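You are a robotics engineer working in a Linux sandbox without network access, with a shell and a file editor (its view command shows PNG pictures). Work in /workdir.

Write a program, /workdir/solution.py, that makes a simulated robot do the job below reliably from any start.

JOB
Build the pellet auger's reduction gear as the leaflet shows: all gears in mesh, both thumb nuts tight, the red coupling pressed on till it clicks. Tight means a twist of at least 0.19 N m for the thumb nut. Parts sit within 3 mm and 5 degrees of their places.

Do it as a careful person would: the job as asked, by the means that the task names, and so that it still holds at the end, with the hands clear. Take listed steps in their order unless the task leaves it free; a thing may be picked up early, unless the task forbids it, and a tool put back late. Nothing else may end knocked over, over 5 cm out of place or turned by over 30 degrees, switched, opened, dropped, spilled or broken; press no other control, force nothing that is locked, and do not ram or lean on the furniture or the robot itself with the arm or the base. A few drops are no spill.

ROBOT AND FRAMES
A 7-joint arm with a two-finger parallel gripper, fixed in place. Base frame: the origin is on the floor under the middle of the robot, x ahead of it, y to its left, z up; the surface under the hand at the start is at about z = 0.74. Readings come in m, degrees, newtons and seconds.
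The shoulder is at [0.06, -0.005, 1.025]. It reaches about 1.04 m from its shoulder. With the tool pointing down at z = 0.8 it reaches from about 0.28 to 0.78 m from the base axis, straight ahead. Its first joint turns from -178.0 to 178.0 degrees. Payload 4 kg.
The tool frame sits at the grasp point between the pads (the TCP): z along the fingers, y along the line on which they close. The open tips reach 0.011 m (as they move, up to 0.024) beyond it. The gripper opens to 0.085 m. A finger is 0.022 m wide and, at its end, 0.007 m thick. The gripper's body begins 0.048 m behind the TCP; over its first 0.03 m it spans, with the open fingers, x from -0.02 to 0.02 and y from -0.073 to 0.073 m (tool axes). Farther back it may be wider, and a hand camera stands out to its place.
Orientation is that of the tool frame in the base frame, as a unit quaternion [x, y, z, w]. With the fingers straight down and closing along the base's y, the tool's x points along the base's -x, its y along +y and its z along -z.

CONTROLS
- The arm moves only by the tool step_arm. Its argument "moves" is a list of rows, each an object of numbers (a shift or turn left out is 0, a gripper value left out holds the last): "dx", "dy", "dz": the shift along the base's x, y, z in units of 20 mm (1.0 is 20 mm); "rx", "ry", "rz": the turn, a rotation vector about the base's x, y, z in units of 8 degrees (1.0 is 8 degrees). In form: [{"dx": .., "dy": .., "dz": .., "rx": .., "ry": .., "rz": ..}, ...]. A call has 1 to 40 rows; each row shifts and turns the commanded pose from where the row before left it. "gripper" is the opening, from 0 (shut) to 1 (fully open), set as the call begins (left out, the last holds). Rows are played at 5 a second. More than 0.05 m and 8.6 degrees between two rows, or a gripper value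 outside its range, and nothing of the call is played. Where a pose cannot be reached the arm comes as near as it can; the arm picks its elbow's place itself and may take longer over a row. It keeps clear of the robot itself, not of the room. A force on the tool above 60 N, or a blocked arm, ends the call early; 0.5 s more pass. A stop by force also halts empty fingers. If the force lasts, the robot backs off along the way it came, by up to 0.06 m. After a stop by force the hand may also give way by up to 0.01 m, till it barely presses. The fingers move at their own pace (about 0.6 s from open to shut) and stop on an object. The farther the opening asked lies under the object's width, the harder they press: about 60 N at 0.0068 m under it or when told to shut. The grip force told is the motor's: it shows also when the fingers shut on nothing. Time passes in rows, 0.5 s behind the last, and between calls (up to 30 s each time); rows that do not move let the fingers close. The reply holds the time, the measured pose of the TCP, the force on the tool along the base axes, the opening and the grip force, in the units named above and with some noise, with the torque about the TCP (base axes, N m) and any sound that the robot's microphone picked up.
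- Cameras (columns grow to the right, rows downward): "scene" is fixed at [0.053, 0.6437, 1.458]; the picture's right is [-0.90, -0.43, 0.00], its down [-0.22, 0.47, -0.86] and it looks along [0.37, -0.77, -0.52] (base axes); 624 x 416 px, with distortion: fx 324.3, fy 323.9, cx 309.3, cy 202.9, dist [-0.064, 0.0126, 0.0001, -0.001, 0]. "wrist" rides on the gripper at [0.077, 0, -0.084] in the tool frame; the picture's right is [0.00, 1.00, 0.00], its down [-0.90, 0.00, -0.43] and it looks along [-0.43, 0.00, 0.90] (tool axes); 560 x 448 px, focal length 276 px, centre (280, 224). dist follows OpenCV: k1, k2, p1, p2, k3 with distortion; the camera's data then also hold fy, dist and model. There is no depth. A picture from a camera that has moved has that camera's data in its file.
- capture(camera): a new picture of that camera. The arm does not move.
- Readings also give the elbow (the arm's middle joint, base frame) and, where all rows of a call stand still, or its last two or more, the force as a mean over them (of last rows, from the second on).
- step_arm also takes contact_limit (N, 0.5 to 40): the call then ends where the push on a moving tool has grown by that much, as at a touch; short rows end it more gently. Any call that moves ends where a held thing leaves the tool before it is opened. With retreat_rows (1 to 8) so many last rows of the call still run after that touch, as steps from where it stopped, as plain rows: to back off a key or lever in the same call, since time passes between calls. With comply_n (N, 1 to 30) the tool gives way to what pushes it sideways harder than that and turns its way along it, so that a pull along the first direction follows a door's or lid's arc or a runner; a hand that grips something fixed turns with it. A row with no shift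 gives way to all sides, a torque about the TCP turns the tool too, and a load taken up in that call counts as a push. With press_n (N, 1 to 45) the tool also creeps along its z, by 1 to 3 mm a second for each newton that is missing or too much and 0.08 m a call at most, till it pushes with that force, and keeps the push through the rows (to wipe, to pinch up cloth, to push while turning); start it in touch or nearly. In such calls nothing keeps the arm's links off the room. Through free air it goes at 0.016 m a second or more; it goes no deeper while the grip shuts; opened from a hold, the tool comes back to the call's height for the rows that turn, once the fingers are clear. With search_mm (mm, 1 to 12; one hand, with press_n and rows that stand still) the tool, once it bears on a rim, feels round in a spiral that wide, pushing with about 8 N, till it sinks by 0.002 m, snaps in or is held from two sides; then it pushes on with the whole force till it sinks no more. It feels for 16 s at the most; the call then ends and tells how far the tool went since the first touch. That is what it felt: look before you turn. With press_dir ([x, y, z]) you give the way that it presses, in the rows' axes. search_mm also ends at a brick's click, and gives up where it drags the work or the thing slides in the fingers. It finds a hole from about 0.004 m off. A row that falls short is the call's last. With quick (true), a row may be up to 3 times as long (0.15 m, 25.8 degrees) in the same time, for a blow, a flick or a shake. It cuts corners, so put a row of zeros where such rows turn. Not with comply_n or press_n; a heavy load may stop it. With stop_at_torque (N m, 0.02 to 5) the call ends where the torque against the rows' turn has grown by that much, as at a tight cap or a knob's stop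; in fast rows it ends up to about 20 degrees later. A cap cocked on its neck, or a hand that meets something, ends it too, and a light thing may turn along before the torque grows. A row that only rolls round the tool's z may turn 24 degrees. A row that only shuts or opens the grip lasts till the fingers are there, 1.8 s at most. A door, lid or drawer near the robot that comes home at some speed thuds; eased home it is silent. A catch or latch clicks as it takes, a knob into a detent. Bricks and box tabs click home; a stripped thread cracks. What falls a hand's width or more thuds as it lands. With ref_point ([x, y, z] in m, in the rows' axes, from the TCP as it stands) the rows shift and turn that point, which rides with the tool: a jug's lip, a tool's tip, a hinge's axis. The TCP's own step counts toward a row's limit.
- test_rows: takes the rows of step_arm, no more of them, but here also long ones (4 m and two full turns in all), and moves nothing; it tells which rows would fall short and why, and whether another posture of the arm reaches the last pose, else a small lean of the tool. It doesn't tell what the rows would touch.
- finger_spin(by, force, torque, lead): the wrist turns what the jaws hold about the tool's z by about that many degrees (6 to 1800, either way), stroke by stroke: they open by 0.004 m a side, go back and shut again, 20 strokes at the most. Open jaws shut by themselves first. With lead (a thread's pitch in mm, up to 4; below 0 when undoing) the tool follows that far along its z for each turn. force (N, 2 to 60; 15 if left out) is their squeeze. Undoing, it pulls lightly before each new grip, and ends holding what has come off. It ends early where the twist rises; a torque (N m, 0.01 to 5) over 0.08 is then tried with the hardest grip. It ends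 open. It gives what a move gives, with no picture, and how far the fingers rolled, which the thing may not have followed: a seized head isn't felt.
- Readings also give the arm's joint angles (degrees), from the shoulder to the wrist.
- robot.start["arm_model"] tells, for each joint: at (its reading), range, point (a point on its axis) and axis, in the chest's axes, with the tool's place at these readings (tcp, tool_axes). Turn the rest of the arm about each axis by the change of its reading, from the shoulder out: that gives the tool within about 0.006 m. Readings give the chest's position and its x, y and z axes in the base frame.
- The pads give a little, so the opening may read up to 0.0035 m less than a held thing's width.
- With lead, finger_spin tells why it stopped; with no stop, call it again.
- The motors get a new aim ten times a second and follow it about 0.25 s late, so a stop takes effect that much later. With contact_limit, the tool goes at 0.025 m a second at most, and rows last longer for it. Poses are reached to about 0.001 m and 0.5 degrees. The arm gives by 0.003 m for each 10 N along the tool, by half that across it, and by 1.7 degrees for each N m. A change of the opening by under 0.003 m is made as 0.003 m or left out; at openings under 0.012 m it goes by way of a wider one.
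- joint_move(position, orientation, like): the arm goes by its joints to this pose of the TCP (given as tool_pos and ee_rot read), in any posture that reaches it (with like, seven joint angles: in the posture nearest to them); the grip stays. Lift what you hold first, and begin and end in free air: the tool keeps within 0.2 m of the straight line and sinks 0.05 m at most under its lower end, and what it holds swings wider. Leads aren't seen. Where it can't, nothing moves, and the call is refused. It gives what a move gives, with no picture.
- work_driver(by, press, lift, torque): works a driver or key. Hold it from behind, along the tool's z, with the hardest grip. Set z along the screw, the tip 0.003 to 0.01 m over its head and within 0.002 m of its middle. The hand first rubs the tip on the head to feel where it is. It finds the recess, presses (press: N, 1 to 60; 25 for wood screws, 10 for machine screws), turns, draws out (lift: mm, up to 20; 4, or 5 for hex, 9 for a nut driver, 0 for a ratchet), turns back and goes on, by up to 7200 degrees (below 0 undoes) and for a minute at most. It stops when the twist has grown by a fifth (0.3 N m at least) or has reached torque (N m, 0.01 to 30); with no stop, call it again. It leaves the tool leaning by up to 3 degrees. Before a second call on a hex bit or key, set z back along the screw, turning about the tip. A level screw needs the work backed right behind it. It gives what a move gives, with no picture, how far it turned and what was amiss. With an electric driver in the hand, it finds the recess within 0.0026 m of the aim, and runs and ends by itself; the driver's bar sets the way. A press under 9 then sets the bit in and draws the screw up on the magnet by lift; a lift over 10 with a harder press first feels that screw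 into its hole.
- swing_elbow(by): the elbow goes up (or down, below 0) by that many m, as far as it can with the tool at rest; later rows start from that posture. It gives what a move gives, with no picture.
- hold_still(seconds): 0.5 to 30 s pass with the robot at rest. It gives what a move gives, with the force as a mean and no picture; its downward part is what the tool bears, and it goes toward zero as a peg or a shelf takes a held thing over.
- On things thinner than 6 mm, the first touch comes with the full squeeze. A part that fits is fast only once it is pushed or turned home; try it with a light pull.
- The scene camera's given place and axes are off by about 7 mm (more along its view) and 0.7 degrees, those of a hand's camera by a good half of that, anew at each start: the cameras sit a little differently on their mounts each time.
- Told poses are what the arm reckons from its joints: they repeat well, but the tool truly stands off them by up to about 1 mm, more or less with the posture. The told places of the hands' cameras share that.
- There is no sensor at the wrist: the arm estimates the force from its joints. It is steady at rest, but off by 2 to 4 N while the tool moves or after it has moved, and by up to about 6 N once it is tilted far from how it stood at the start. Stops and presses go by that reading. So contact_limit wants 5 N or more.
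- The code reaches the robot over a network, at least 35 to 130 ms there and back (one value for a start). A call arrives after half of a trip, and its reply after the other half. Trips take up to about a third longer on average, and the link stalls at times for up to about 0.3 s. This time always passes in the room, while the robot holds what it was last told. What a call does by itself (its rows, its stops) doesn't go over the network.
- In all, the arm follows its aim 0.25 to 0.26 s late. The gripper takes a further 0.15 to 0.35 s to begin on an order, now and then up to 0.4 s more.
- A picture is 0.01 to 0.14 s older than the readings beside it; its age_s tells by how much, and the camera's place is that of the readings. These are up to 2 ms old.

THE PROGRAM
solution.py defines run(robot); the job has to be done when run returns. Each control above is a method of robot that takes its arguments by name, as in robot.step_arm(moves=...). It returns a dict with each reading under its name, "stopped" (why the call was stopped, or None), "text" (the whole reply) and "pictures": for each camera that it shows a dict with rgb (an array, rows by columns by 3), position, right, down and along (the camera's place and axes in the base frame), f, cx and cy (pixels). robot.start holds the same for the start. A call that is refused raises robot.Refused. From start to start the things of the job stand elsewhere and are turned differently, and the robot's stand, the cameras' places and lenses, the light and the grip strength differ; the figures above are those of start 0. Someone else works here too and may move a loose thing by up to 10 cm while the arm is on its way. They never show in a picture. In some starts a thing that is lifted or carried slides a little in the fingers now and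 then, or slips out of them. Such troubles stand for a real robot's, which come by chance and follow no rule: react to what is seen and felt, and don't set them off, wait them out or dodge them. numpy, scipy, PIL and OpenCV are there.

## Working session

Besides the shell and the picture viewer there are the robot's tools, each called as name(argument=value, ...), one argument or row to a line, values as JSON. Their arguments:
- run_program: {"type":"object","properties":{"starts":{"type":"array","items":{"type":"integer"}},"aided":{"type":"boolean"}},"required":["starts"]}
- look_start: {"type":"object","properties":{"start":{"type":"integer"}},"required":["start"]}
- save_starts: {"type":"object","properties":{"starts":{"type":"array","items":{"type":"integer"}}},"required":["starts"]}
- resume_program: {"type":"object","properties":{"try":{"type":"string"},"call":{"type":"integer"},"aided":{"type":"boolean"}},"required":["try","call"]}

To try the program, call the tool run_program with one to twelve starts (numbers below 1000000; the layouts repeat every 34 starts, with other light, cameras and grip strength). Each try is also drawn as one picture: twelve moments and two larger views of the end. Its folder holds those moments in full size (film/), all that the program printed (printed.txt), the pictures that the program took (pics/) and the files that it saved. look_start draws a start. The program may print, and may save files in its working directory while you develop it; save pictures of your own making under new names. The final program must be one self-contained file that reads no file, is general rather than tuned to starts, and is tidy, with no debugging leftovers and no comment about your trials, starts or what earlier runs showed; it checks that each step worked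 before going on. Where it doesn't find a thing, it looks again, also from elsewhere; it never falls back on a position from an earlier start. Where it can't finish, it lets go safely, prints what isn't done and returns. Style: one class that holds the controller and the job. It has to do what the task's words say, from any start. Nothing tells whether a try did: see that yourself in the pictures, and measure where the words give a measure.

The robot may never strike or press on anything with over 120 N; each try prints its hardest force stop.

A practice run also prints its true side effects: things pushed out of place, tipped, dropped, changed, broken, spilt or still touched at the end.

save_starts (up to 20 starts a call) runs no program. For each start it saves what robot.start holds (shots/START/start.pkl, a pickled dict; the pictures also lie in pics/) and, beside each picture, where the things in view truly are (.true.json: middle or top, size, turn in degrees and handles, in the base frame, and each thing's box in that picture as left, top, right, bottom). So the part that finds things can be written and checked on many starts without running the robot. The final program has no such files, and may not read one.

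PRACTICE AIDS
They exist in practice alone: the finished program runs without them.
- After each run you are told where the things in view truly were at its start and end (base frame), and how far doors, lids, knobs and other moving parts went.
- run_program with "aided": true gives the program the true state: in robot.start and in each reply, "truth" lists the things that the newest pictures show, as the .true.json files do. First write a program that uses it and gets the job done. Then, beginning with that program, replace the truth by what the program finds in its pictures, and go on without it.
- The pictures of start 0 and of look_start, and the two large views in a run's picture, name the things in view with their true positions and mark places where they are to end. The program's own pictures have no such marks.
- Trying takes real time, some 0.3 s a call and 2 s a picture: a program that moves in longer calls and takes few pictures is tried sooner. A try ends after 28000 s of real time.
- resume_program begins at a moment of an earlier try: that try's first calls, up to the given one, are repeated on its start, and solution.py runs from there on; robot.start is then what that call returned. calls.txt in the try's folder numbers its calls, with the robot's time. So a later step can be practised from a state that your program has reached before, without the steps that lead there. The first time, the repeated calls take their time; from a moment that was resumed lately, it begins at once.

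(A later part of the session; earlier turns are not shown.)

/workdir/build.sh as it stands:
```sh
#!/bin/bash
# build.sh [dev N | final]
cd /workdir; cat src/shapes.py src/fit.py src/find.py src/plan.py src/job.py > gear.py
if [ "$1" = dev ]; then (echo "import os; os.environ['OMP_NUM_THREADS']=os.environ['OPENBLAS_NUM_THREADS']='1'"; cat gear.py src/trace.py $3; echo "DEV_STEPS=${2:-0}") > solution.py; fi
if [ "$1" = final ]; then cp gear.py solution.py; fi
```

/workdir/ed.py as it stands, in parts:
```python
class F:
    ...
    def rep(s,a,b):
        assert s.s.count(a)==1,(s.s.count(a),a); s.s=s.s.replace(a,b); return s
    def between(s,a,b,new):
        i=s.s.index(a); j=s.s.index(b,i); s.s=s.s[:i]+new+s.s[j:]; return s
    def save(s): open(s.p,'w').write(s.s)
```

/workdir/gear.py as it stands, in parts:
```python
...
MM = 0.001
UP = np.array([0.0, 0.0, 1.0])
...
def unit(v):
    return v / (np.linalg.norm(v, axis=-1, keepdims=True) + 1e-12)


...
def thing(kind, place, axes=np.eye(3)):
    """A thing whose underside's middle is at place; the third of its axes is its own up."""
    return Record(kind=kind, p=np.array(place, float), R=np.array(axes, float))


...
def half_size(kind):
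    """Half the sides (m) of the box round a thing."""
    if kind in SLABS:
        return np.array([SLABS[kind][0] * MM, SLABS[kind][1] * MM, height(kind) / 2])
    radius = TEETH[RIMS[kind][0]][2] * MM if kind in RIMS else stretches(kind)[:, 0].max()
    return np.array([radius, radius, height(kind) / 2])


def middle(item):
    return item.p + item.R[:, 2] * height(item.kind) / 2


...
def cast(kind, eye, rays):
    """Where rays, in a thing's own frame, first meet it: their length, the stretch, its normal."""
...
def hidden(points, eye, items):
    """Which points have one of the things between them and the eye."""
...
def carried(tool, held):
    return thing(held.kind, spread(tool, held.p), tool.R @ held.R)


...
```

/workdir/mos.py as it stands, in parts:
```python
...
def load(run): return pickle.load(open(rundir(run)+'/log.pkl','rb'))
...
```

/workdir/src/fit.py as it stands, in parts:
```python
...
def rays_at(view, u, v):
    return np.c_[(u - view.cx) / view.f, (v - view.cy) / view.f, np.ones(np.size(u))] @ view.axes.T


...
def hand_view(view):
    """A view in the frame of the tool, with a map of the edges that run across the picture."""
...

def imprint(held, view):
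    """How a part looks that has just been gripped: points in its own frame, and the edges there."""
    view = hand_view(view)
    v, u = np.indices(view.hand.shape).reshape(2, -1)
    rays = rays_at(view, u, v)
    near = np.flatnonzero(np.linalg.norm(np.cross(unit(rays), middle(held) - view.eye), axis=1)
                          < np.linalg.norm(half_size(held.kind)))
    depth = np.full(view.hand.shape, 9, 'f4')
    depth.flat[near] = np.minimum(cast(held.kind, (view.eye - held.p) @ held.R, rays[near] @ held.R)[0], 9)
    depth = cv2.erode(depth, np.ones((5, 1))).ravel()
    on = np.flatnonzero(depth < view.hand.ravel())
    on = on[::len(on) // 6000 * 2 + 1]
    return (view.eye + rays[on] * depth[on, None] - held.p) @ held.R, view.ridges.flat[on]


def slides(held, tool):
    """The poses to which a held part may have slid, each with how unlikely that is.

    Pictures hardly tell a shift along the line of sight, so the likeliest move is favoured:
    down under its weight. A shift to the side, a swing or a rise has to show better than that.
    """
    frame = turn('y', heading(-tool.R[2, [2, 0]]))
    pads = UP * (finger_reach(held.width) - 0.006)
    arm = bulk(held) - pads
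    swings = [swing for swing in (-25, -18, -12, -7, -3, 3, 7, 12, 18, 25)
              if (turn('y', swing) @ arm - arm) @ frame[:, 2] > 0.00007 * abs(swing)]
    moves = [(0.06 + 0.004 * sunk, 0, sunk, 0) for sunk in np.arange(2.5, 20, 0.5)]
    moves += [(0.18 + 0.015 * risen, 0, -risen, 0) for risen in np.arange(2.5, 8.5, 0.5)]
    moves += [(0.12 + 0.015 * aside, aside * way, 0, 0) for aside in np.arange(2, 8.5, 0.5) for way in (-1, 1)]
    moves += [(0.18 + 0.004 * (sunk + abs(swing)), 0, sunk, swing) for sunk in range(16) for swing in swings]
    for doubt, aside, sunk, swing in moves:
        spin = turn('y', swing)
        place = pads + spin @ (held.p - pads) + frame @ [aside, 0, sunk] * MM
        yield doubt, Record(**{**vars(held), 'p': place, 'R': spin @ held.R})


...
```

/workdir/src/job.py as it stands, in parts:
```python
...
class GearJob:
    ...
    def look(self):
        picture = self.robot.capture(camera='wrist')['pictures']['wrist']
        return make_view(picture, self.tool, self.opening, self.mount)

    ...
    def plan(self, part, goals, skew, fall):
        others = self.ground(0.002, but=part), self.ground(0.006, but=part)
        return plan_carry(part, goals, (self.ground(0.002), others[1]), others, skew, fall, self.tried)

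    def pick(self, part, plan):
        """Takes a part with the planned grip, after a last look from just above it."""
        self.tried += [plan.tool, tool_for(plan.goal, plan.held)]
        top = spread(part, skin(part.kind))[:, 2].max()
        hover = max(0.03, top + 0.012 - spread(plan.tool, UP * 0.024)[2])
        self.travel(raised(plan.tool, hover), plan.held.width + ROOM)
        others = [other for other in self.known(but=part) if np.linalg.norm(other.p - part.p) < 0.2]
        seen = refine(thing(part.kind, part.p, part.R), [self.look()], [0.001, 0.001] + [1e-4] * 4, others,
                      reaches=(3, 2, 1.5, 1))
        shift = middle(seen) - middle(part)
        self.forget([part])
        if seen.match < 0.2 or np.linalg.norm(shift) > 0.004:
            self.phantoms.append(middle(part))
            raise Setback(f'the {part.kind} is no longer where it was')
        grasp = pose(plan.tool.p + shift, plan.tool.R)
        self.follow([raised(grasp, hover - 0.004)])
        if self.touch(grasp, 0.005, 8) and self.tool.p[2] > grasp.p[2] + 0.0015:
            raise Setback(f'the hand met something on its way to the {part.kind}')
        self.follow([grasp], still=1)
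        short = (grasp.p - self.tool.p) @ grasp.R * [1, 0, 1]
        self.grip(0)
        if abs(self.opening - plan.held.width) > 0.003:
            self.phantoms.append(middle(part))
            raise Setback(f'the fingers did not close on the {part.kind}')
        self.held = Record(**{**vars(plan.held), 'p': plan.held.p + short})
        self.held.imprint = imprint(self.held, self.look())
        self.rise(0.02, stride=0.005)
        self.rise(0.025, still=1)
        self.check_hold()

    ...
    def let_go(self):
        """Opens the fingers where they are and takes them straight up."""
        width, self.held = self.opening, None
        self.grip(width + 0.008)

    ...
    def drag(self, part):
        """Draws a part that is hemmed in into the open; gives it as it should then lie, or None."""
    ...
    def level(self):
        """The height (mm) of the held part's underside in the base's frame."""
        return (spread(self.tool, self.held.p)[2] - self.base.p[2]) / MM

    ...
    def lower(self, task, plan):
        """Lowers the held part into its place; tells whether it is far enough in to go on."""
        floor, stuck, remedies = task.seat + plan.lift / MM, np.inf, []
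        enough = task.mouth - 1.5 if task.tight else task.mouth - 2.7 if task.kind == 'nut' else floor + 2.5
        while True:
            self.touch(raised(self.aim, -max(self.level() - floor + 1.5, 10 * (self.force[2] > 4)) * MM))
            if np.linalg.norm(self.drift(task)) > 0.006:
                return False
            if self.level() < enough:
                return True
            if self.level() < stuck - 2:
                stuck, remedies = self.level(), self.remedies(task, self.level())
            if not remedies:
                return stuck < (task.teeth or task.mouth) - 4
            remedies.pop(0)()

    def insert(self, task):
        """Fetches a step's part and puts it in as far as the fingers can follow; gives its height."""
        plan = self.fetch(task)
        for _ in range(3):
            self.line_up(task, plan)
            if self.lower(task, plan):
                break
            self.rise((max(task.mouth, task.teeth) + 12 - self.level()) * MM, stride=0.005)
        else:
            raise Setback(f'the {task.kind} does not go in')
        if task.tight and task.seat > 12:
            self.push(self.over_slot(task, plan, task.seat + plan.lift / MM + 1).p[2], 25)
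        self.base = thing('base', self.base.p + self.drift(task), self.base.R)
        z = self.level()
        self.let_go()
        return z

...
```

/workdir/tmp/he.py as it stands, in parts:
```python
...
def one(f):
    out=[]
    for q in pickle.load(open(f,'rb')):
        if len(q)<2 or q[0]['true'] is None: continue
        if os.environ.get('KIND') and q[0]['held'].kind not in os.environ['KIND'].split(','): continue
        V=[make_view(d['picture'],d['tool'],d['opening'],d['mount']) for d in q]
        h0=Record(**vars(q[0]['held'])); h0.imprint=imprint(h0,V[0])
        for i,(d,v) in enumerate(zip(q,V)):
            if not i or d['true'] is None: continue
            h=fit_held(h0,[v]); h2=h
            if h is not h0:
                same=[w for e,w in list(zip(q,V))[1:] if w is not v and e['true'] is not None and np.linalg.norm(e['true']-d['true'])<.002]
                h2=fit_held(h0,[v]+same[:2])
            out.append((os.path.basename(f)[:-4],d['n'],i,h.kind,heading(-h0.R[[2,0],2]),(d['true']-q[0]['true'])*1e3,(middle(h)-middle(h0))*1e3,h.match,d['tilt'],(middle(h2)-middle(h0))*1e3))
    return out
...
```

View /workdir/tmp/a.png

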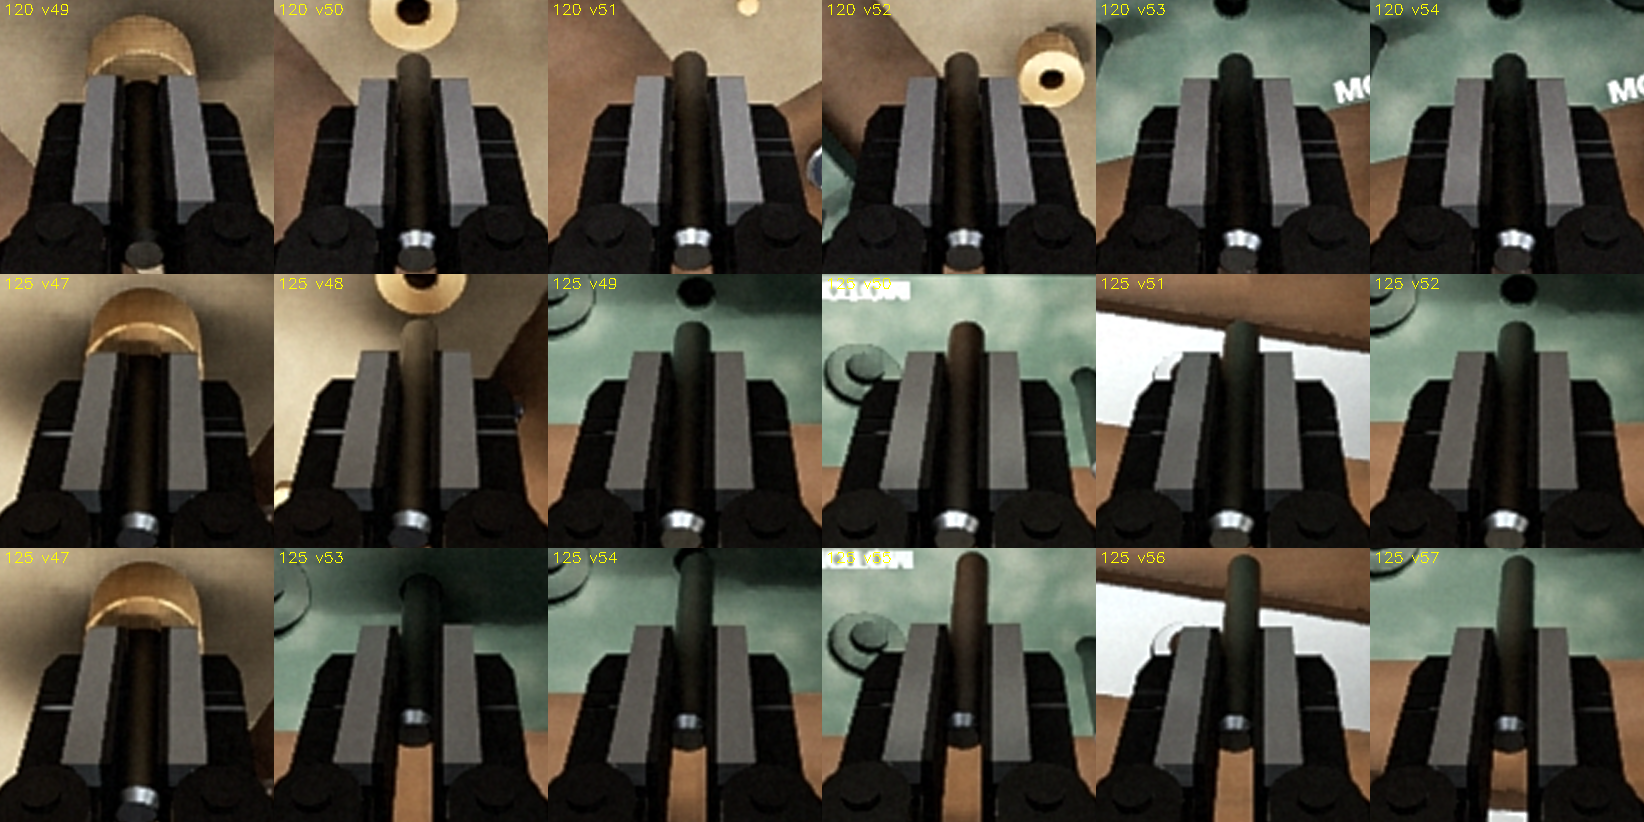

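```bash
cd /workdir && cat > e1.py <<'EOF'
from ed import F
f=F('fit.py')
f.between('def imprint(held, view):','def slides(','''def imprint(held, view, holders):
    """How a part looks that has just been gripped: points in its own frame, and the edges there.

    Where a holder still covers it, it is first painted in.
    """
    part = carried(view.tool, held)
    v, u = np.indices(view.hand.shape).reshape(2, -1)
    rays = rays_at(view, u, v)
    near = np.flatnonzero(np.linalg.norm(np.cross(unit(rays), middle(part) - view.eye), axis=1)
                          < np.linalg.norm(half_size(part.kind)))
    depth = np.full(view.hand.shape, 9, 'f4')
    depth.flat[near] = np.minimum(cast(part.kind, (view.eye - part.p) @ part.R, rays[near] @ part.R)[0], 9)
    on = np.flatnonzero(depth < view.hand)
    covered = hidden(view.eye + rays[on] * depth.flat[on][:, None] - UP * 0.003, view.eye, holders)
    if covered.any() and not covered.all():
        view.image[v[on[covered]], u[on[covered]]] = np.median(view.image[v[on], u[on]][~covered], axis=0)
    depth = cv2.erode(depth, np.ones((5, 1))).ravel()
    on = np.flatnonzero(depth < view.hand.ravel())
    on = on[::len(on) // 6000 * 2 + 1]
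    return (view.eye + rays[on] * depth[on, None] - part.p) @ part.R, hand_view(view).ridges.flat[on]


''')
f.save()
f=F('job.py')
f.rep("self.held.imprint = imprint(self.held, self.look())","self.held.imprint = imprint(self.held, self.look(), [item for item in others if 'holder' in item.kind])")
f.save()
EOF
python3 e1.py && ./build.sh && python3 - <<'EOF'
s=open('/workdir/tmp/he.py').read()
s=s.replace("h0.imprint=imprint(h0,V[0])","c=carried(V[0].tool,h0); H=[thing('pin holder',[*c.p[:2],.752])] if h0.kind=='pin' and abs(c.p[2]-.752)<.003 and c.R[2,2]>.9 else []; H=H or ([thing('pin holder',[*c.p[:2],.752])] if h0.kind=='pin' and abs(c.p[2]-.809)<.003 else []); h0.imprint=imprint(h0,V[0],H)")
open('/workdir/tmp/he.py','w').write(s)
EOF
KIND=pin python3 tmp/he.py; python3 - <<'EOF'
import pickle,numpy as np
R=pickle.load(open('/workdir/tmp/he.pkl','rb')); print(np.percentile([r[7] for r in R],[0,5,25,50,75]))
EOF
```

```text
ok  26_46 v37 2 pin a-0 true [-0.9  0.   0.3] one [0. 8.] all [0. 0.] m0.38 tilt 0
ok  26_54 v49 3 pin a-0 true [ 0.  -0.4  0.2] one [0. 8.] all [0. 0.] m0.62 tilt 0
ok  26_55 v45 2 pin a-0 true [-0.5 -0.3  0.4] one [-0.   7.5] all [0. 0.] m0.41 tilt 1
ok  26_55 v46 3 pin a-0 true [-0.3 -0.5  0.9] one [-0.   7.5] all [0. 0.] m0.56 tilt 1
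ok  26_67 v44 1 pin a-0 true [0.  0.2 0.7] one [0.  4.5] all [0. 0.] m0.49 tilt 0
ok  26_73 v37 2 pin a-0 true [-0.4  1.3  1.2] one [0. 8.] all [0. 0.] m0.41 tilt 1
ok  26_73 v38 3 pin a-0 true [-0.4  1.2  1.1] one [0. 8.] all [0. 0.] m0.43 tilt 1
ok  26_76 v36 1 pin a-0 true [-0.4 -0.  18.6] one [-0.1 18. ] all [-0.1 18. ] m0.85 tilt 0
ok  26_76 v37 2 pin a-0 true [-0.3  0.1 18.4] one [-0.  17.5] all [-0. 18.] m0.71 tilt 0
ok  26_76 v38 3 pin a-0 true [-0.   0.1 18.7] one [ 0.1 18. ] all [ 0.1 17.5] m0.79 tilt 0
ok  29_101 v45 2 pin a-0 true [-0.8 -0.1  1.1] one [-0.   6.5] all [0. 0.] m0.23 tilt 0
ok  29_68 v45 2 pin a-0 true [0.7 0.3 0.4] one [0. 8.] all [0. 0.] m0.33 tilt 0
ok  29_68 v46 3 pin a-0 true [ 0.3 -0.1  0.1] one [0. 8.] all [0. 0.] m0.51 tilt 0
ok  29_78 v48 3 pin a-0 true [-0.2  0.5 -0.4] one [0.  8.5] all [0. 0.] m0.50 tilt 0
ok  29_89 v45 2 pin a-0 true [-0.2 -0.2 -0.3] one [-0.   7.5] all [0. 0.] m0.46 tilt 1
ok  29_92 v45 2 pin a-0 true [-0.3  0.3 -0.5] one [0. 7.] all [0. 0.] m0.38 tilt 1
ok  29_92 v46 3 pin a-0 true [ 0.  -0.6 -0.1] one [0. 7.] all [0. 0.] m0.25 tilt 1
ok  30_117 v38 3 pin a-0 true [ 0.4 -0.1  0.4] one [4.5 0. ] all [0. 0.] m0.33 tilt 1
ok  30_119 v50 5 pin a-0 true [ 0.7 -0.   0.5] one [-0.   9.5] all [0. 0.] m0.32 tilt 0
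ok  30_119 v51 6 pin a-0 true [0.5 0.3 1.1] one [-0.   8.5] all [0. 0.] m0.41 tilt 0
ok  30_120 v50 1 pin a-0 true [ 0.3 -0.5 -0.1] one [-0.1 13.5] all [0. 0.] m0.41 tilt 0
ok  30_120 v53 4 pin a-0 true [ 0.4 -0.3 -0.2] one [-0.  17.5] all [0. 0.] m0.31 tilt 1
ok  30_120 v54 5 pin a-0 true [ 0.4 -0.3 -0.2] one [-0.  17.5] all [0. 0.] m0.27 tilt 1
ok  30_120 v55 6 pin a-0 true [0.  0.3 0.2] one [-0.   7.5] all [0. 0.] m0.30 tilt 1
ok  30_125 v53 6 pin a-0 true [ 0.5 -0.9 16.6] one [ 0. 17.] all [ 0.  16.5] m0.33 tilt 0
ok  30_125 v54 7 pin a-0 true [ 0.6 -0.7 16.9] one [ 0.  19.5] all [ 0.  16.5] m0.32 tilt 2
ok  30_125 v55 8 pin a-0 true [ 0.3 -0.3 17.2] one [ 0.  19.5] all [ 0.  16.5] m0.38 tilt 2
ok  30_125 v56 9 pin a-0 true [ 0.7 -1.2 16.6] one [ 0.  19.5] all [ 0.  16.5] m0.41 tilt 2
ok  30_125 v57 10 pin a-0 true [ 0.2 -1.1 17. ] one [-0.  15.5] all [-0.  16.5] m0.37 tilt 2
ok  30_125 v58 11 pin a-0 true [ 1.3 -0.  16.9] one [ 0.  19.5] all [ 0.  16.5] m0.33 tilt 2
247 claims 30 bad 0
[0.15017469 0.3244761  0.53205791 0.66258705 0.75801378]
```

```bash
cd /workdir && cat > e1.py <<'EOF'
from ed import F
f=F('job.py')
f.rep('''        """Lowers the held part into its place; tells whether it is far enough in to go on."""
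        floor, stuck, remedies = task.seat + plan.lift / MM, np.inf, []
''','''        """Lowers the held part into its place; tells whether it is far enough in to go on.

        If the part seems to have slid, the hand still goes as deep as planned, or till it touches.
        """
        floor, stuck, remedies = task.seat + plan.lift / MM, np.inf, []
        beyond = 1.5 + max(0, self.tool.R[2] @ (plan.held.p - self.held.p)) / MM
''')
f.rep("-max(self.level() - floor + 1.5, 10 *","-max(self.level() - floor + beyond, 10 *")
f.rep("        z = self.level()\n        self.let_go()","        z = max(self.level(), task.seat)\n        self.let_go()")
f.save()
EOF
python3 e1.py && ./build.sh dev 0 && python3 tmp/he.py | grep -E "BAD|claims"; OMP_NUM_THREADS=1 python3 sv.py 30:133 2>&1 | tail -2
```

```text
BAD 26_50 v161 2 long spacer a20 true [ 0.4 -2.  -0.2] one [-2.3  0.9] all [-1.9  0.7] m0.54 tilt 1
BAD 26_50 v162 3 long spacer a20 true [ 0.7 -2.1 -1. ] one [-1.9  0.7] all [-2.3  0.9] m0.54 tilt 1
BAD 26_55 v150 2 bearing a-0 true [ 0.8 -0.1  0.5] one [0.  2.5] all [0. 6.] m0.19 tilt 0
BAD 26_55 v151 3 bearing a-0 true [ 0.2  0.  -0.1] one [-2.  0.] all [0. 6.] m0.26 tilt 0
BAD 26_67 v184 2 short spacer a20 true [-1.5  0.8 -2.3] one [ 4.4 12.2] all [ 4.4 12.2] m0.31 tilt 17
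BAD 26_67 v185 3 short spacer a20 true [-2.3 -0.1 -2.1] one [ 4.3 11.7] all [ 4.5 12.2] m0.34 tilt 17
BAD 29_105 v166 2 plate a20 true [-0.1  0.2  0.4] one [-1.9  0.7] all [-1.9  0.7] m0.53 tilt 0
BAD 29_82 v74 1 wheel a-20 true [1.1 0.4 0.1] one [-0.8  2.4] all [-0.8  2.4] m0.86 tilt 0
BAD 29_82 v75 2 wheel a-20 true [1.5 0.7 0. ] one [-0.9  2.4] all [-0.9  2.4] m0.72 tilt 0
BAD 30_127 v88 4 short spacer a-50 true [-0.4  0.8 -0.1] one [ 1.9 -1.6] all [ 1.9 -1.6] m0.79 tilt 1
2027 claims 141 bad 10
133: IndexError list index out of range
```

run_program(
  starts=[168,146,167,166,137,140,142,144,145,148,149,164],
  aided=true,
)

```text
start 168: the program ran to its end; ended at 1500 s after 769 calls; force stops 0; side effects: none; picture: runs/032_start168/film.png
truly, at the start (base frame, m): gear base middle [0.532, 0.028, 0.779], turned 5.0 degrees; sealed bearing middle [0.53, 0.351, 0.756], turned -141.0 degrees; sealed bearing middle [0.663, 0.338, 0.744], turned -113.0 degrees; axle pin middle [0.469, 0.183, 0.78], turned -90.0 degrees; double gear middle [0.333, 0.083, 0.753], turned -17.0 degrees; short spacer middle [0.401, 0.358, 0.758], turned -50.0 degrees; long spacer middle [0.504, 0.281, 0.772], turned 50.0 degrees; sealed bearing middle [0.388, -0.535, 0.744], turned 78.0 degrees; sealed bearing middle [0.617, -0.446, 0.756], turned -26.0 degrees; axle pin middle [0.493, -0.266, 0.78], turned -86.0 degrees; double gear middle [0.384, -0.148, 0.758], turned 51.0 degrees; short spacer middle [0.557, -0.384, 0.758], turned -63.0 degrees; long spacer middle [0.371, -0.34, 0.772], turned 171.0 degrees; brass gear wheel middle [0.376, 0.237, 0.79], turned -166.0 degrees; motor pinion middle [0.44, -0.503, 0.775], turned -179.0 degrees; bearing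 plate middle [0.478, -0.107, 0.745], turned 178.0 degrees
truly, at the end (base frame, m): gear base middle [0.532, 0.028, 0.779], turned 5.0 degrees; sealed bearing middle [0.589, 0.033, 0.755], turned -135.0 degrees; axle pin middle [0.513, 0.026, 0.774], turned -118.0 degrees; double gear middle [0.551, 0.03, 0.782], turned -15.0 degrees; long spacer middle [0.422, 0.018, 0.776], turned 26.0 degrees; sealed bearing middle [0.589, 0.033, 0.806], turned 142.0 degrees; sealed bearing middle [0.475, 0.023, 0.806], turned 23.0 degrees; axle pin middle [0.551, 0.03, 0.774], turned -48.0 degrees; double gear middle [0.513, 0.027, 0.769], turned 159.0 degrees; long spacer middle [0.641, 0.038, 0.776], turned -139.0 degrees; brass gear wheel middle [0.475, 0.023, 0.789], turned 171.0 degrees; motor pinion middle [0.589, 0.033, 0.786], turned -114.0 degrees; bearing plate middle [0.532, 0.028, 0.802], turned -175.0 degrees; thumb nut middle [0.422, 0.018, 0.815], turned -98.0 degrees; thumb nut middle [0.641, 0.038, 0.815], turned -172.0 degrees; drive coupling middle [0.475, 0.023, 0.825], turned 18.0 degrees
The reduction gear is built.
sim 1500 real 5215 cpu 59 MB 463

start 146: the program ran to its end; ended at 1745 s after 913 calls; force stops 0; side effects: none; picture: runs/032_start146/film.png
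truly, at the start (base frame, m): gear base middle [0.521, 0.314, 0.779], turned 136.0 degrees; sealed bearing middle [0.394, 0.165, 0.744], turned 53.0 degrees; sealed bearing middle [0.582, 0.374, 0.744], turned -121.0 degrees; axle pin middle [0.354, 0.498, 0.78], turned -42.0 degrees; double gear middle [0.4, 0.669, 0.753], turned 75.0 degrees; short spacer middle [0.248, 0.505, 0.758], turned 123.0 degrees; long spacer middle [0.178, 0.392, 0.76], turned -4.0 degrees; sealed bearing middle [0.718, 0.329, 0.744], turned 175.0 degrees; sealed bearing middle [0.705, -0.067, 0.756], turned -16.0 degrees; axle pin middle [0.648, 0.142, 0.78], turned -46.0 degrees; double gear middle [0.6, -0.063, 0.753], turned -71.0 degrees; short spacer middle [0.56, 0.1, 0.758], turned 173.0 degrees; long spacer middle [0.853, 0.077, 0.772], turned -56.0 degrees; brass gear wheel middle [0.269, 0.35, 0.778], turned -145.0 degrees; motor pinion middle [0.62, 0.407, 0.775], turned 129.0 degrees; bearing plate middle [0.423, 0.243, 0.745], turned -41.0 degrees
truly, at the end (base frame, m): gear base middle [0.521, 0.314, 0.779], turned 136.0 degrees; axle pin middle [0.508, 0.327, 0.774], turned -70.0 degrees; double gear middle [0.535, 0.301, 0.769], turned 13.0 degrees; long spacer middle [0.6, 0.237, 0.776], turned -59.0 degrees; sealed bearing middle [0.562, 0.274, 0.806], turned -104.0 degrees; sealed bearing middle [0.48, 0.355, 0.806], turned 43.0 degrees; axle pin middle [0.535, 0.301, 0.774], turned -14.0 degrees; double gear middle [0.508, 0.327, 0.782], turned -56.0 degrees; long spacer middle [0.443, 0.391, 0.776], turned 50.0 degrees; brass gear wheel middle [0.562, 0.273, 0.789], turned -174.0 degrees; motor pinion middle [0.48, 0.354, 0.786], turned 146.0 degrees;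 bearing plate middle [0.522, 0.314, 0.802], turned -44.0 degrees; thumb nut middle [0.6, 0.237, 0.815], turned -115.0 degrees; thumb nut middle [0.443, 0.391, 0.815], turned -105.0 degrees; drive coupling middle [0.562, 0.273, 0.825], turned -29.0 degrees; parts board middle [0.702, 0.085, 0.754], turned -46.0 degrees
Step 3: the bearing is no longer where it was.
Step 14: the bearing slipped from the fingers.
Step 17: the nut slipped from the fingers.
The reduction gear is built.
sim 1745 real 5510 cpu 62 MB 464

start 167: the program ran to its end; ended at 1520 s after 799 calls; force stops 0; side effects: none; picture: runs/032_start167/film.png
truly, at the start (base frame, m): gear base middle [0.461, -0.002, 0.779], turned -92.0 degrees; sealed bearing middle [0.31, 0.198, 0.744], turned -5.0 degrees; sealed bearing middle [0.356, -0.063, 0.744], turned 15.0 degrees; axle pin middle [0.47, 0.187, 0.78], turned -90.0 degrees; double gear middle [0.43, 0.252, 0.765], turned -94.0 degrees; short spacer middle [0.355, 0.165, 0.758], turned 96.0 degrees; long spacer middle [0.592, 0.061, 0.76], turned 91.0 degrees; sealed bearing middle [0.475, -0.359, 0.756], turned 82.0 degrees; sealed bearing middle [0.351, -0.379, 0.756], turned 166.0 degrees; axle pin middle [0.451, -0.256, 0.78], turned -90.0 degrees; double gear middle [0.519, -0.245, 0.765], turned -111.0 degrees; short spacer middle [0.276, -0.292, 0.746], turned -36.0 degrees; long spacer middle [0.573, -0.033, 0.76], turned 2.0 degrees; brass gear wheel middle [0.333, 0.363, 0.79], turned 51.0 degrees; motor pinion middle [0.451, -0.458, 0.775], turned 115.0 degrees; bearing plate middle [0.313, -0.024, 0.745], turned 99.0 degrees
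truly, at the end (base frame, m): gear base middle [0.461, -0.002, 0.779], turned -92.0 degrees; double gear middle [0.461, -0.021, 0.782], turned -161.0 degrees; sealed bearing middle [0.464, 0.056, 0.806], turned 143.0 degrees; sealed bearing middle [0.46, -0.059, 0.806], turned -150.0 degrees; double gear middle [0.463, 0.017, 0.769], turned -39.0 degrees; long spacer middle [0.465, 0.108, 0.776], turned 45.0 degrees; brass gear wheel middle [0.464, 0.056, 0.789], turned 7.0 degrees; motor pinion middle [0.46, -0.059, 0.786], turned -179.0 degrees; bearing plate middle [0.462, -0.002, 0.802], turned -92.0 degrees; thumb nut middle [0.465, 0.108, 0.815], turned -174.0 degrees; thumb nut middle [0.458, -0.112, 0.815], turned -48.0 degrees; drive coupling middle [0.464, 0.056, 0.825], turned 144.0 degrees; leaflet middle [0.751, -0.034, 0.873], turned -92.0 degrees; parts board middle [0.47, 0.265, 0.754], turned -90.0 degrees
The reduction gear is built.
sim 1520 real 4784 cpu 43 MB 454

start 166: the program ran to its end; ended at 1707 s after 924 calls; force stops 0; side effects: none; picture: runs/032_start166/film.png
truly, at the start (base frame, m): gear base middle [0.472, 0.504, 0.779], turned -40.0 degrees; sealed bearing middle [0.075, 0.478, 0.744], turned 35.0 degrees; sealed bearing middle [0.268, 0.41, 0.754], turned 153.0 degrees; axle pin middle [0.235, 0.571, 0.78], turned -45.0 degrees; double gear middle [0.125, 0.731, 0.765], turned -172.0 degrees; short spacer middle [0.135, 0.391, 0.746], turned 47.0 degrees; long spacer middle [0.349, 0.719, 0.76], turned -82.0 degrees; sealed bearing middle [0.578, -0.01, 0.744], turned -43.0 degrees; sealed bearing middle [0.62, 0.124, 0.756], turned -23.0 degrees; axle pin middle [0.567, 0.309, 0.78],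 turned -51.0 degrees; double gear middle [0.523, 0.239, 0.765], turned -97.0 degrees; short spacer middle [0.394, 0.279, 0.746], turned 91.0 degrees; long spacer middle [0.543, 0.375, 0.749], turned -113.0 degrees; brass gear wheel middle [0.223, 0.839, 0.778], turned 141.0 degrees; motor pinion middle [0.29, 0.234, 0.775], turned 163.0 degrees; bearing plate middle [0.305, 0.422, 0.745], turned -174.0 degrees
truly, at the end (base frame, m): gear base middle [0.472, 0.503, 0.779], turned -40.0 degrees; double gear middle [0.486, 0.491, 0.782], turned 99.0 degrees; sealed bearing middle [0.516, 0.466, 0.806], turned 9.0 degrees; double gear middle [0.457, 0.516, 0.769], turned -19.0 degrees; long spacer middle [0.388, 0.575, 0.776], turned -43.0 degrees; brass gear wheel middle [0.428, 0.541, 0.789], turned 72.0 degrees; bearing plate middle [0.472, 0.503, 0.802], turned -40.0 degrees; thumb nut middle [0.556, 0.432, 0.815], turned -54.0 degrees; thumb nut middle [0.388, 0.574, 0.815], turned 65.0 degrees; drive coupling middle [0.428, 0.541, 0.825], turned -147.0 degrees; parts board middle [0.18, 0.626, 0.754], turned -45.0 degrees; parts board middle [0.617, 0.248, 0.754], turned -51.0 degrees
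Step 3: the bearing is no longer where it was.
The reduction gear is built.
sim 1706 real 5877 cpu 68 MB 464

start 137: the program ran to its end; ended at 1720 s after 920 calls; force stops 0; side effects: none; picture: runs/032_start137/film.png
truly, at the start (base frame, m): gear base middle [0.489, 0.482, 0.779], turned -23.0 degrees; sealed bearing middle [0.343, 0.238, 0.751], turned -59.0 degrees; double gear middle [0.41, 0.312, 0.753], turned -37.0 degrees; short spacer middle [0.289, 0.413, 0.746], turned 57.0 degrees; long spacer middle [0.322, 0.48, 0.76], turned -159.0 degrees; sealed bearing middle [0.307, 0.188, 0.744], turned -116.0 degrees; sealed bearing middle [0.49, 0.276, 0.744], turned -148.0 degrees; axle pin middle [0.64, 0.22, 0.78], turned -56.0 degrees; double gear middle [0.764, 0.093, 0.765], turned 169.0 degrees; short spacer middle [0.582, 0.106, 0.758], turned -125.0 degrees; long spacer middle [0.468, 0.076, 0.76], turned 47.0 degrees; brass gear wheel middle [0.054, 0.498, 0.778], turned -136.0 degrees; motor pinion middle [0.632, -0.009, 0.787], turned -122.0 degrees; bearing plate middle [0.343, 0.279, 0.745], turned -46.0 degrees; thumb nut middle [0.261, 0.278, 0.748], turned -67.0 degrees; thumb nut middle [0.793, 0.19, 0.76], turned -29.0 degrees
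truly, at the end (base frame, m): gear base middle [0.49, 0.482, 0.779], turned -23.0 degrees; sealed bearing middle [0.543, 0.46, 0.806], turned 21.0 degrees; double gear middle [0.472, 0.49, 0.769], turned -99.0 degrees; long spacer middle [0.389, 0.525, 0.776], turned 165.0 degrees; double gear middle [0.507, 0.474, 0.782], turned -170.0 degrees; long spacer middle [0.591, 0.439, 0.776], turned 87.0 degrees; brass gear wheel middle [0.437, 0.505, 0.789], turned -178.0 degrees; motor pinion middle [0.542, 0.459, 0.786], turned -86.0 degrees; bearing plate middle [0.49, 0.483, 0.802], turned -23.0 degrees; thumb nut middle [0.389, 0.525, 0.815], turned 167.0 degrees; thumb nut middle [0.591, 0.439, 0.815], turned 155.0 degrees; drive coupling middle [0.437, 0.505, 0.825], turned -90.0 degrees; parts board middle [0.214, 0.613, 0.754], turned -48.0 degrees
Step 7: the double gear is no longer where it was.
Step 16: the nut slipped from the fingers.
The reduction gear is built.
sim 1720 real 5938 cpu 59 MB 463

start 140: the program ran to its end; ended at 1812 s after 1022 calls; force stops 0; side effects: none; picture: runs/032_start140/film.png
truly, at the start (base frame, m): gear base middle [0.486, 0.341, 0.779], turned -45.0 degrees; sealed bearing middle [0.573, 0.375, 0.744], turned 148.0 degrees; sealed bearing middle [0.243, 0.304, 0.744], turned -165.0 degrees; axle pin middle [0.341, 0.465, 0.78], turned -45.0 degrees; double gear middle [0.202, 0.429, 0.765], turned 129.0 degrees; short spacer middle [0.332, 0.436, 0.758], turned 140.0 degrees; long spacer middle [0.508, 0.51, 0.76], turned -68.0 degrees; sealed bearing middle [0.834, 0.146, 0.756], turned -134.0 degrees; sealed bearing middle [0.85, 0.204, 0.756], turned 117.0 degrees; axle pin middle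 [0.643, 0.193, 0.78], turned -39.0 degrees; double gear middle [0.56, 0.048, 0.753], turned 73.0 degrees; short spacer middle [0.705, -0.011, 0.758], turned 162.0 degrees; long spacer middle [0.75, -0.037, 0.76], turned 36.0 degrees; brass gear wheel middle [0.382, 0.237, 0.788], turned 172.0 degrees; motor pinion middle [0.479, 0.165, 0.775], turned 77.0 degrees; bearing plate middle [0.403, 0.227, 0.745], turned 163.0 degrees
truly, at the end (base frame, m): gear base middle [0.485, 0.34, 0.779], turned -46.0 degrees; axle pin middle [0.471, 0.353, 0.774], turned -66.0 degrees; double gear middle [0.472, 0.354, 0.769], turned 150.0 degrees; long spacer middle [0.408, 0.419, 0.776], turned -37.0 degrees; sealed bearing middle [0.525, 0.299, 0.806], turned -46.0 degrees; axle pin middle [0.498, 0.326, 0.774], turned -23.0 degrees; double gear middle [0.498, 0.326, 0.782], turned 64.0 degrees; long spacer middle [0.562, 0.261, 0.776], turned 65.0 degrees; brass gear wheel middle [0.445, 0.381, 0.789], turned -165.0 degrees; motor pinion middle [0.525, 0.299, 0.786], turned 80.0 degrees; bearing plate middle [0.485, 0.34, 0.802], turned 134.0 degrees; thumb nut middle [0.408, 0.419, 0.815], turned 162.0 degrees; thumb nut middle [0.561, 0.261, 0.815], turned -121.0 degrees; drive coupling middle [0.445, 0.381, 0.825], turned 79.0 degrees; parts board middle [0.286, 0.52, 0.754], turned -45.0 degrees
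Step 4: the bearing is no longer where it was.
Step 4: the bearing slipped from the fingers.
Step 6: the wheel slipped from the fingers.
Step 8: the short spacer slipped from the fingers.
Step 8: the short spacer does not go in.
The reduction gear is built.
sim 1812 real 5524 cpu 68 MB 463

start 142: the program ran to its end; ended at 1548 s after 844 calls; force stops 0; side effects: none; picture: runs/032_start142/film.png
truly, at the start (base frame, m): gear base middle [0.406, 0.463, 0.779], turned -39.0 degrees; sealed bearing middle [0.258, 0.245, 0.744], turned -84.0 degrees; sealed bearing middle [0.393, 0.353, 0.744], turned 152.0 degrees; axle pin middle [0.248, 0.577, 0.78], turned -45.0 degrees; double gear middle [0.184, 0.836, 0.753], turned -88.0 degrees; short spacer middle [-0.024, 0.617, 0.746], turned 164.0 degrees; long spacer middle [0.108, 0.731, 0.76], turned 13.0 degrees; sealed bearing middle [0.763, 0.142, 0.744], turned 107.0 degrees; sealed bearing middle [0.444, 0.278, 0.744], turned 178.0 degrees; axle pin middle [0.542, 0.264, 0.78], turned -45.0 degrees; double gear middle [0.6, 0.028, 0.753], turned -79.0 degrees; short spacer middle [0.328, 0.38, 0.746], turned -44.0 degrees; long spacer middle [0.658, 0.223, 0.772], turned 119.0 degrees; brass gear wheel middle [0.469, 0.555, 0.778], turned -123.0 degrees; motor pinion middle [0.658, 0.16, 0.787], turned -162.0 degrees; bearing plate middle [0.289, 0.338, 0.745], turned -48.0 degrees
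truly, at the end (base frame, m): gear base middle [0.406, 0.463, 0.779], turned -39.0 degrees; sealed bearing middle [0.361, 0.5, 0.806], turned -69.0 degrees; axle pin middle [0.391, 0.475, 0.774], turned -71.0 degrees; double gear middle [0.391, 0.475, 0.769], turned -37.0 degrees; sealed bearing middle [0.451, 0.427, 0.806], turned 143.0 degrees; axle pin middle [0.421, 0.451, 0.774], turned -25.0 degrees; double gear middle [0.421, 0.451, 0.782], turned 16.0 degrees; brass gear wheel middle [0.361, 0.5, 0.789], turned -121.0 degrees; motor pinion middle [0.451, 0.427, 0.786], turned -104.0 degrees; bearing plate middle [0.406, 0.463, 0.802], turned -39.0 degrees; thumb nut middle [0.32, 0.532, 0.815], turned 55.0 degrees; thumb nut middle [0.492, 0.394, 0.815], turned -102.0 degrees; drive coupling middle [0.361, 0.5, 0.825], turned -39.0 degrees; parts board middle [0.192, 0.632, 0.754], turned -45.0 degrees; parts board middle [0.597, 0.209, 0.754], turned -45.0 degrees
The reduction gear is built.
sim 1548 real 4995 cpu 41 MB 455

start 144: the program ran to its end; ended at 1554 s after 880 calls; force stops 0; side effects: none; picture: runs/032_start144/film.png
truly, at the start (base frame, m): gear base middle [0.682, 0.059, 0.779], turned -90.0 degrees; sealed bearing middle [0.644, 0.422, 0.756], turned -131.0 degrees; sealed bearing middle [0.461, 0.069, 0.744], turned -142.0 degrees; axle pin middle [0.581, 0.333, 0.78], turned -90.0 degrees; double gear middle [0.495, 0.544, 0.753], turned -91.0 degrees; short spacer middle [0.763, 0.134, 0.746], turned -82.0 degrees; long spacer middle [0.573, 0.066, 0.76], turned -55.0 degrees; sealed bearing middle [0.702, -0.31, 0.756], turned -98.0 degrees; sealed bearing middle [0.434, -0.311, 0.754], turned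 -180.0 degrees; axle pin middle [0.658, -0.139, 0.78], turned -91.0 degrees; double gear middle [0.784, -0.302, 0.765], turned -85.0 degrees; short spacer middle [0.596, -0.266, 0.758], turned -168.0 degrees; long spacer middle [0.724, -0.239, 0.772], turned 157.0 degrees; brass gear wheel middle [0.757, 0.438, 0.777], turned -68.0 degrees; motor pinion middle [0.574, -0.377, 0.775], turned -12.0 degrees; bearing plate middle [0.442, -0.214, 0.745], turned 85.0 degrees
truly, at the end (base frame, m): gear base middle [0.683, 0.059, 0.779], turned -90.0 degrees; sealed bearing middle [0.683, 0.002, 0.755], turned -116.0 degrees; double gear middle [0.683, 0.04, 0.782], turned -86.0 degrees; sealed bearing middle [0.683, 0.002, 0.806], turned -72.0 degrees; double gear middle [0.683, 0.078, 0.769], turned -11.0 degrees; long spacer middle [0.683, -0.05, 0.776], turned 173.0 degrees; brass gear wheel middle [0.683, 0.117, 0.789], turned -177.0 degrees; bearing plate middle [0.683, 0.059, 0.802], turned -90.0 degrees; thumb nut middle [0.682, 0.169, 0.815], turned 70.0 degrees; thumb nut middle [0.683, -0.051, 0.815], turned 0.0 degrees; drive coupling middle [0.683, 0.117, 0.825], turned -148.0 degrees; parts board middle [0.657, -0.217, 0.754], turned -91.0 degrees; parts board middle [0.581, 0.411, 0.754], turned -90.0 degrees
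Step 13: the plate slipped from the fingers.
Step 14: the bearing slipped from the fingers.
The reduction gear is built.
sim 1554 real 5154 cpu 84 MB 463

start 145: the program ran to its end; ended at 1616 s after 889 calls; force stops 0; side effects: none; picture: runs/032_start145/film.png
truly, at the start (base frame, m): gear base middle [0.481, 0.329, 0.779], turned -45.0 degrees; sealed bearing middle [0.224, 0.299, 0.744], turned -73.0 degrees; sealed bearing middle [0.022, 0.559, 0.744], turned 118.0 degrees; axle pin middle [0.271, 0.465, 0.78], turned -45.0 degrees; double gear middle [0.455, 0.495, 0.753], turned 127.0 degrees; short spacer middle [-0.005, 0.597, 0.746], turned 14.0 degrees; long spacer middle [0.278, 0.538, 0.772], turned -87.0 degrees; sealed bearing middle [0.499, 0.05, 0.756], turned -7.0 degrees; sealed bearing middle [0.568, 0.084, 0.756], turned -116.0 degrees; axle pin middle [0.578, 0.158, 0.78], turned -45.0 degrees; double gear middle [0.695, -0.033, 0.753], turned -83.0 degrees; short spacer middle [0.596, 0.217, 0.758], turned -24.0 degrees; long spacer middle [0.774, 0.185, 0.76], turned 161.0 degrees; brass gear wheel middle [0.391, 0.51, 0.781], turned 129.0 degrees; motor pinion middle [0.61, 0.389, 0.775], turned 92.0 degrees; bearing plate middle [0.348, 0.202, 0.745], turned 161.0 degrees
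truly, at the end (base frame, m): gear base middle [0.481, 0.329, 0.779], turned -45.0 degrees; sealed bearing middle [0.522, 0.289, 0.806], turned 57.0 degrees; axle pin middle [0.495, 0.316, 0.774], turned -76.0 degrees; double gear middle [0.467, 0.342, 0.769], turned -174.0 degrees; axle pin middle [0.468, 0.343, 0.774], turned -15.0 degrees; double gear middle [0.495, 0.316, 0.782], turned -82.0 degrees; brass gear wheel middle [0.441, 0.371, 0.789], turned -141.0 degrees; motor pinion middle [0.522, 0.289, 0.786], turned 80.0 degrees; bearing plate middle [0.481, 0.33, 0.802], turned 135.0 degrees; thumb nut middle [0.559, 0.252, 0.815], turned -41.0 degrees; thumb nut middle [0.403, 0.407, 0.815], turned -57.0 degrees; drive coupling middle [0.441, 0.371, 0.825], turned -80.0 degrees; parts board middle [0.215, 0.52, 0.754], turned -45.0 degrees; leaflet middle [0.614, 0.616, 0.873], turned -43.0 degrees; parts board middle [0.633, 0.103, 0.754], turned -45.0 degrees
Step 8: the short spacer slipped from the fingers.
Step 11: the long spacer slipped from the fingers.
The reduction gear is built.
sim 1616 real 5463 cpu 63 MB 458

start 148: the program ran to its end; ended at 1435 s after 722 calls; force stops 1, the hardest at 60 N; side effects: none; picture: runs/032_start148/film.png
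truly, at the start (base frame, m): gear base middle [0.495, 0.02, 0.779], turned -90.0 degrees; sealed bearing middle [0.583, -0.079, 0.744], turned -82.0 degrees; sealed bearing middle [0.348, 0.51, 0.744], turned -29.0 degrees; axle pin middle [0.47, 0.237, 0.78], turned -90.0 degrees; double gear middle [0.304, 0.134, 0.758], turned -82.0 degrees; short spacer middle [0.598, 0.351, 0.758], turned 115.0 degrees; long spacer middle [0.397, 0.381, 0.772], turned 173.0 degrees; sealed bearing middle [0.413, 0.08, 0.744], turned -57.0 degrees; sealed bearing middle [0.676, -0.274, 0.744], turned -141.0 degrees; axle pin middle [0.455, -0.177, 0.78], turned -87.0 degrees; double gear middle [0.585, -0.163, 0.765], turned -76.0 degrees; short spacer middle [0.359, -0.226, 0.758], turned -44.0 degrees; long spacer middle [0.422, -0.197, 0.772], turned -135.0 degrees; brass gear wheel middle [0.541, 0.186, 0.781], turned 49.0 degrees; motor pinion middle [0.483, -0.429, 0.775], turned -44.0 degrees; bearing plate middle [0.34, 0.043, 0.745], turned -89.0 degrees
truly, at the end (base frame, m): gear base middle [0.495, 0.02, 0.779], turned -90.0 degrees; sealed bearing middle [0.495, -0.037, 0.806], turned -89.0 degrees; double gear middle [0.495, 0.039, 0.769], turned -83.0 degrees; sealed bearing middle [0.495, 0.077, 0.806], turned -93.0 degrees; axle pin middle [0.495, 0.039, 0.774], turned -73.0 degrees; double gear middle [0.495, 0.001, 0.782], turned -10.0 degrees; long spacer middle [0.494, 0.13, 0.776], turned -61.0 degrees; brass gear wheel middle [0.495, 0.077, 0.789], turned 160.0 degrees; motor pinion middle [0.495, -0.037, 0.786], turned 10.0 degrees; bearing plate middle [0.495, 0.02, 0.802], turned -90.0 degrees; thumb nut middle [0.495, 0.13, 0.815], turned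 51.0 degrees; thumb nut middle [0.495, -0.09, 0.815], turned -104.0 degrees; drive coupling middle [0.495, 0.077, 0.825], turned 61.0 degrees; leaflet middle [0.786, 0.038, 0.873], turned -81.0 degrees; parts board middle [0.47, 0.315, 0.754], turned -90.0 degrees; parts board middle [0.459, -0.255, 0.754], turned -87.0 degrees
The reduction gear is built.
sim 1435 real 4661 cpu 52 MB 464

start 149: the program ran to its end; ended at 1416 s after 727 calls; force stops 1, the hardest at 60 N; side effects: none; picture: runs/032_start149/film.png
truly, at the start (base frame, m): gear base middle [0.565, 0.028, 0.779], turned 99.0 degrees; sealed bearing middle [0.414, 0.282, 0.756], turned 23.0 degrees; sealed bearing middle [0.426, 0.133, 0.754], turned -177.0 degrees; double gear middle [0.394, 0.478, 0.753], turned 76.0 degrees; long spacer middle [0.708, 0.399, 0.76], turned 120.0 degrees; sealed bearing middle [0.703, -0.123, 0.744], turned 137.0 degrees; sealed bearing middle [0.533, -0.43, 0.744], turned -75.0 degrees; axle pin middle [0.514, -0.184, 0.78], turned -95.0 degrees; double gear middle [0.442, -0.187, 0.765], turned 39.0 degrees; short spacer middle [0.59, -0.184, 0.758], turned -105.0 degrees; long spacer middle [0.548, -0.218, 0.772], turned -178.0 degrees; brass gear wheel middle [0.432, 0.01, 0.788], turned 152.0 degrees; motor pinion middle [0.706, -0.287, 0.775], turned 54.0 degrees; bearing plate middle [0.414, 0.02, 0.745], turned -97.0 degrees; thumb nut middle [0.325, 0.17, 0.748], turned 158.0 degrees; thumb nut middle [0.313, -0.196, 0.748], turned -91.0 degrees
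truly, at the end (base frame, m): gear base middle [0.562, 0.027, 0.779], turned 98.0 degrees; axle pin middle [0.564, 0.008, 0.774], turned -120.0 degrees; double gear middle [0.559, 0.046, 0.782], turned -21.0 degrees; long spacer middle [0.546, 0.136, 0.776], turned 112.0 degrees; sealed bearing middle [0.554, 0.084, 0.806], turned -21.0 degrees; axle pin middle [0.559, 0.046, 0.774], turned -57.0 degrees; double gear middle [0.565, 0.008, 0.769], turned 14.0 degrees; long spacer middle [0.578, -0.082, 0.776], turned -177.0 degrees; brass gear wheel middle [0.57, -0.03, 0.789], turned 146.0 degrees; motor pinion middle [0.554, 0.084, 0.786], turned 97.0 degrees; bearing plate middle [0.562, 0.027, 0.802], turned 98.0 degrees; thumb nut middle [0.577, -0.082, 0.815], turned 109.0 degrees; thumb nut middle [0.546, 0.136, 0.815], turned -49.0 degrees; drive coupling middle [0.57, -0.03, 0.825], turned 117.0 degrees; parts board middle [0.506, -0.262, 0.754], turned -95.0 degrees; leaflet middle [0.868, 0.032, 0.873], turned -91.0 degrees
Step 4: the bearing is no longer where it was.
The reduction gear is built.
sim 1416 real 4707 cpu 51 MB 463

start 164: the program ran to its end; ended at 1652 s after 943 calls; force stops 0; side effects: none; picture: runs/032_start164/film.png
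truly, at the start (base frame, m): gear base middle [0.468, 0.443, 0.779], turned -173.0 degrees; sealed bearing middle [0.288, 0.394, 0.752], turned -46.0 degrees; sealed bearing middle [0.376, 0.564, 0.744], turned -70.0 degrees; axle pin middle [0.216, 0.599, 0.78], turned -56.0 degrees; double gear middle [0.031, 0.587, 0.753], turned -180.0 degrees; short spacer middle [0.388, 0.637, 0.746], turned 99.0 degrees; long spacer middle [0.137, 0.618, 0.772], turned 164.0 degrees; sealed bearing middle [0.707, 0.128, 0.751], turned -3.0 degrees; sealed bearing middle [0.719, 0.184, 0.756], turned 24.0 degrees; axle pin middle [0.551, 0.255, 0.78], turned -37.0 degrees; double gear middle [0.636, 0.235, 0.765], turned -115.0 degrees; short spacer middle [0.749, 0.104, 0.746], turned -125.0 degrees; long spacer middle [0.792, 0.323, 0.76], turned 48.0 degrees; brass gear wheel middle [0.128, 0.819, 0.777], turned -80.0 degrees; motor pinion middle [0.489, 0.169, 0.787], turned -110.0 degrees; bearing plate middle [0.283, 0.355, 0.745], turned -55.0 degrees
truly, at the end (base frame, m): gear base middle [0.468, 0.444, 0.779], turned -173.0 degrees; axle pin middle [0.449, 0.441, 0.774], turned -75.0 degrees; double gear middle [0.449, 0.442, 0.782], turned 153.0 degrees; sealed bearing middle [0.411, 0.437, 0.806], turned 110.0 degrees; sealed bearing middle [0.525, 0.451, 0.806], turned 50.0 degrees; double gear middle [0.487, 0.446, 0.769], turned -108.0 degrees; brass gear wheel middle [0.525, 0.451, 0.789], turned -77.0 degrees; motor pinion middle [0.411, 0.436, 0.786], turned -86.0 degrees; bearing plate middle [0.468, 0.444, 0.802], turned -173.0 degrees; thumb nut middle [0.359, 0.43, 0.815], turned -46.0 degrees; thumb nut middle [0.577, 0.457, 0.815], turned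 -143.0 degrees; drive coupling middle [0.525, 0.451, 0.825], turned -138.0 degrees; parts board middle [0.613, 0.209, 0.754], turned -37.0 degrees
The reduction gear is built.
sim 1652 real 5752 cpu 61 MB 464
```

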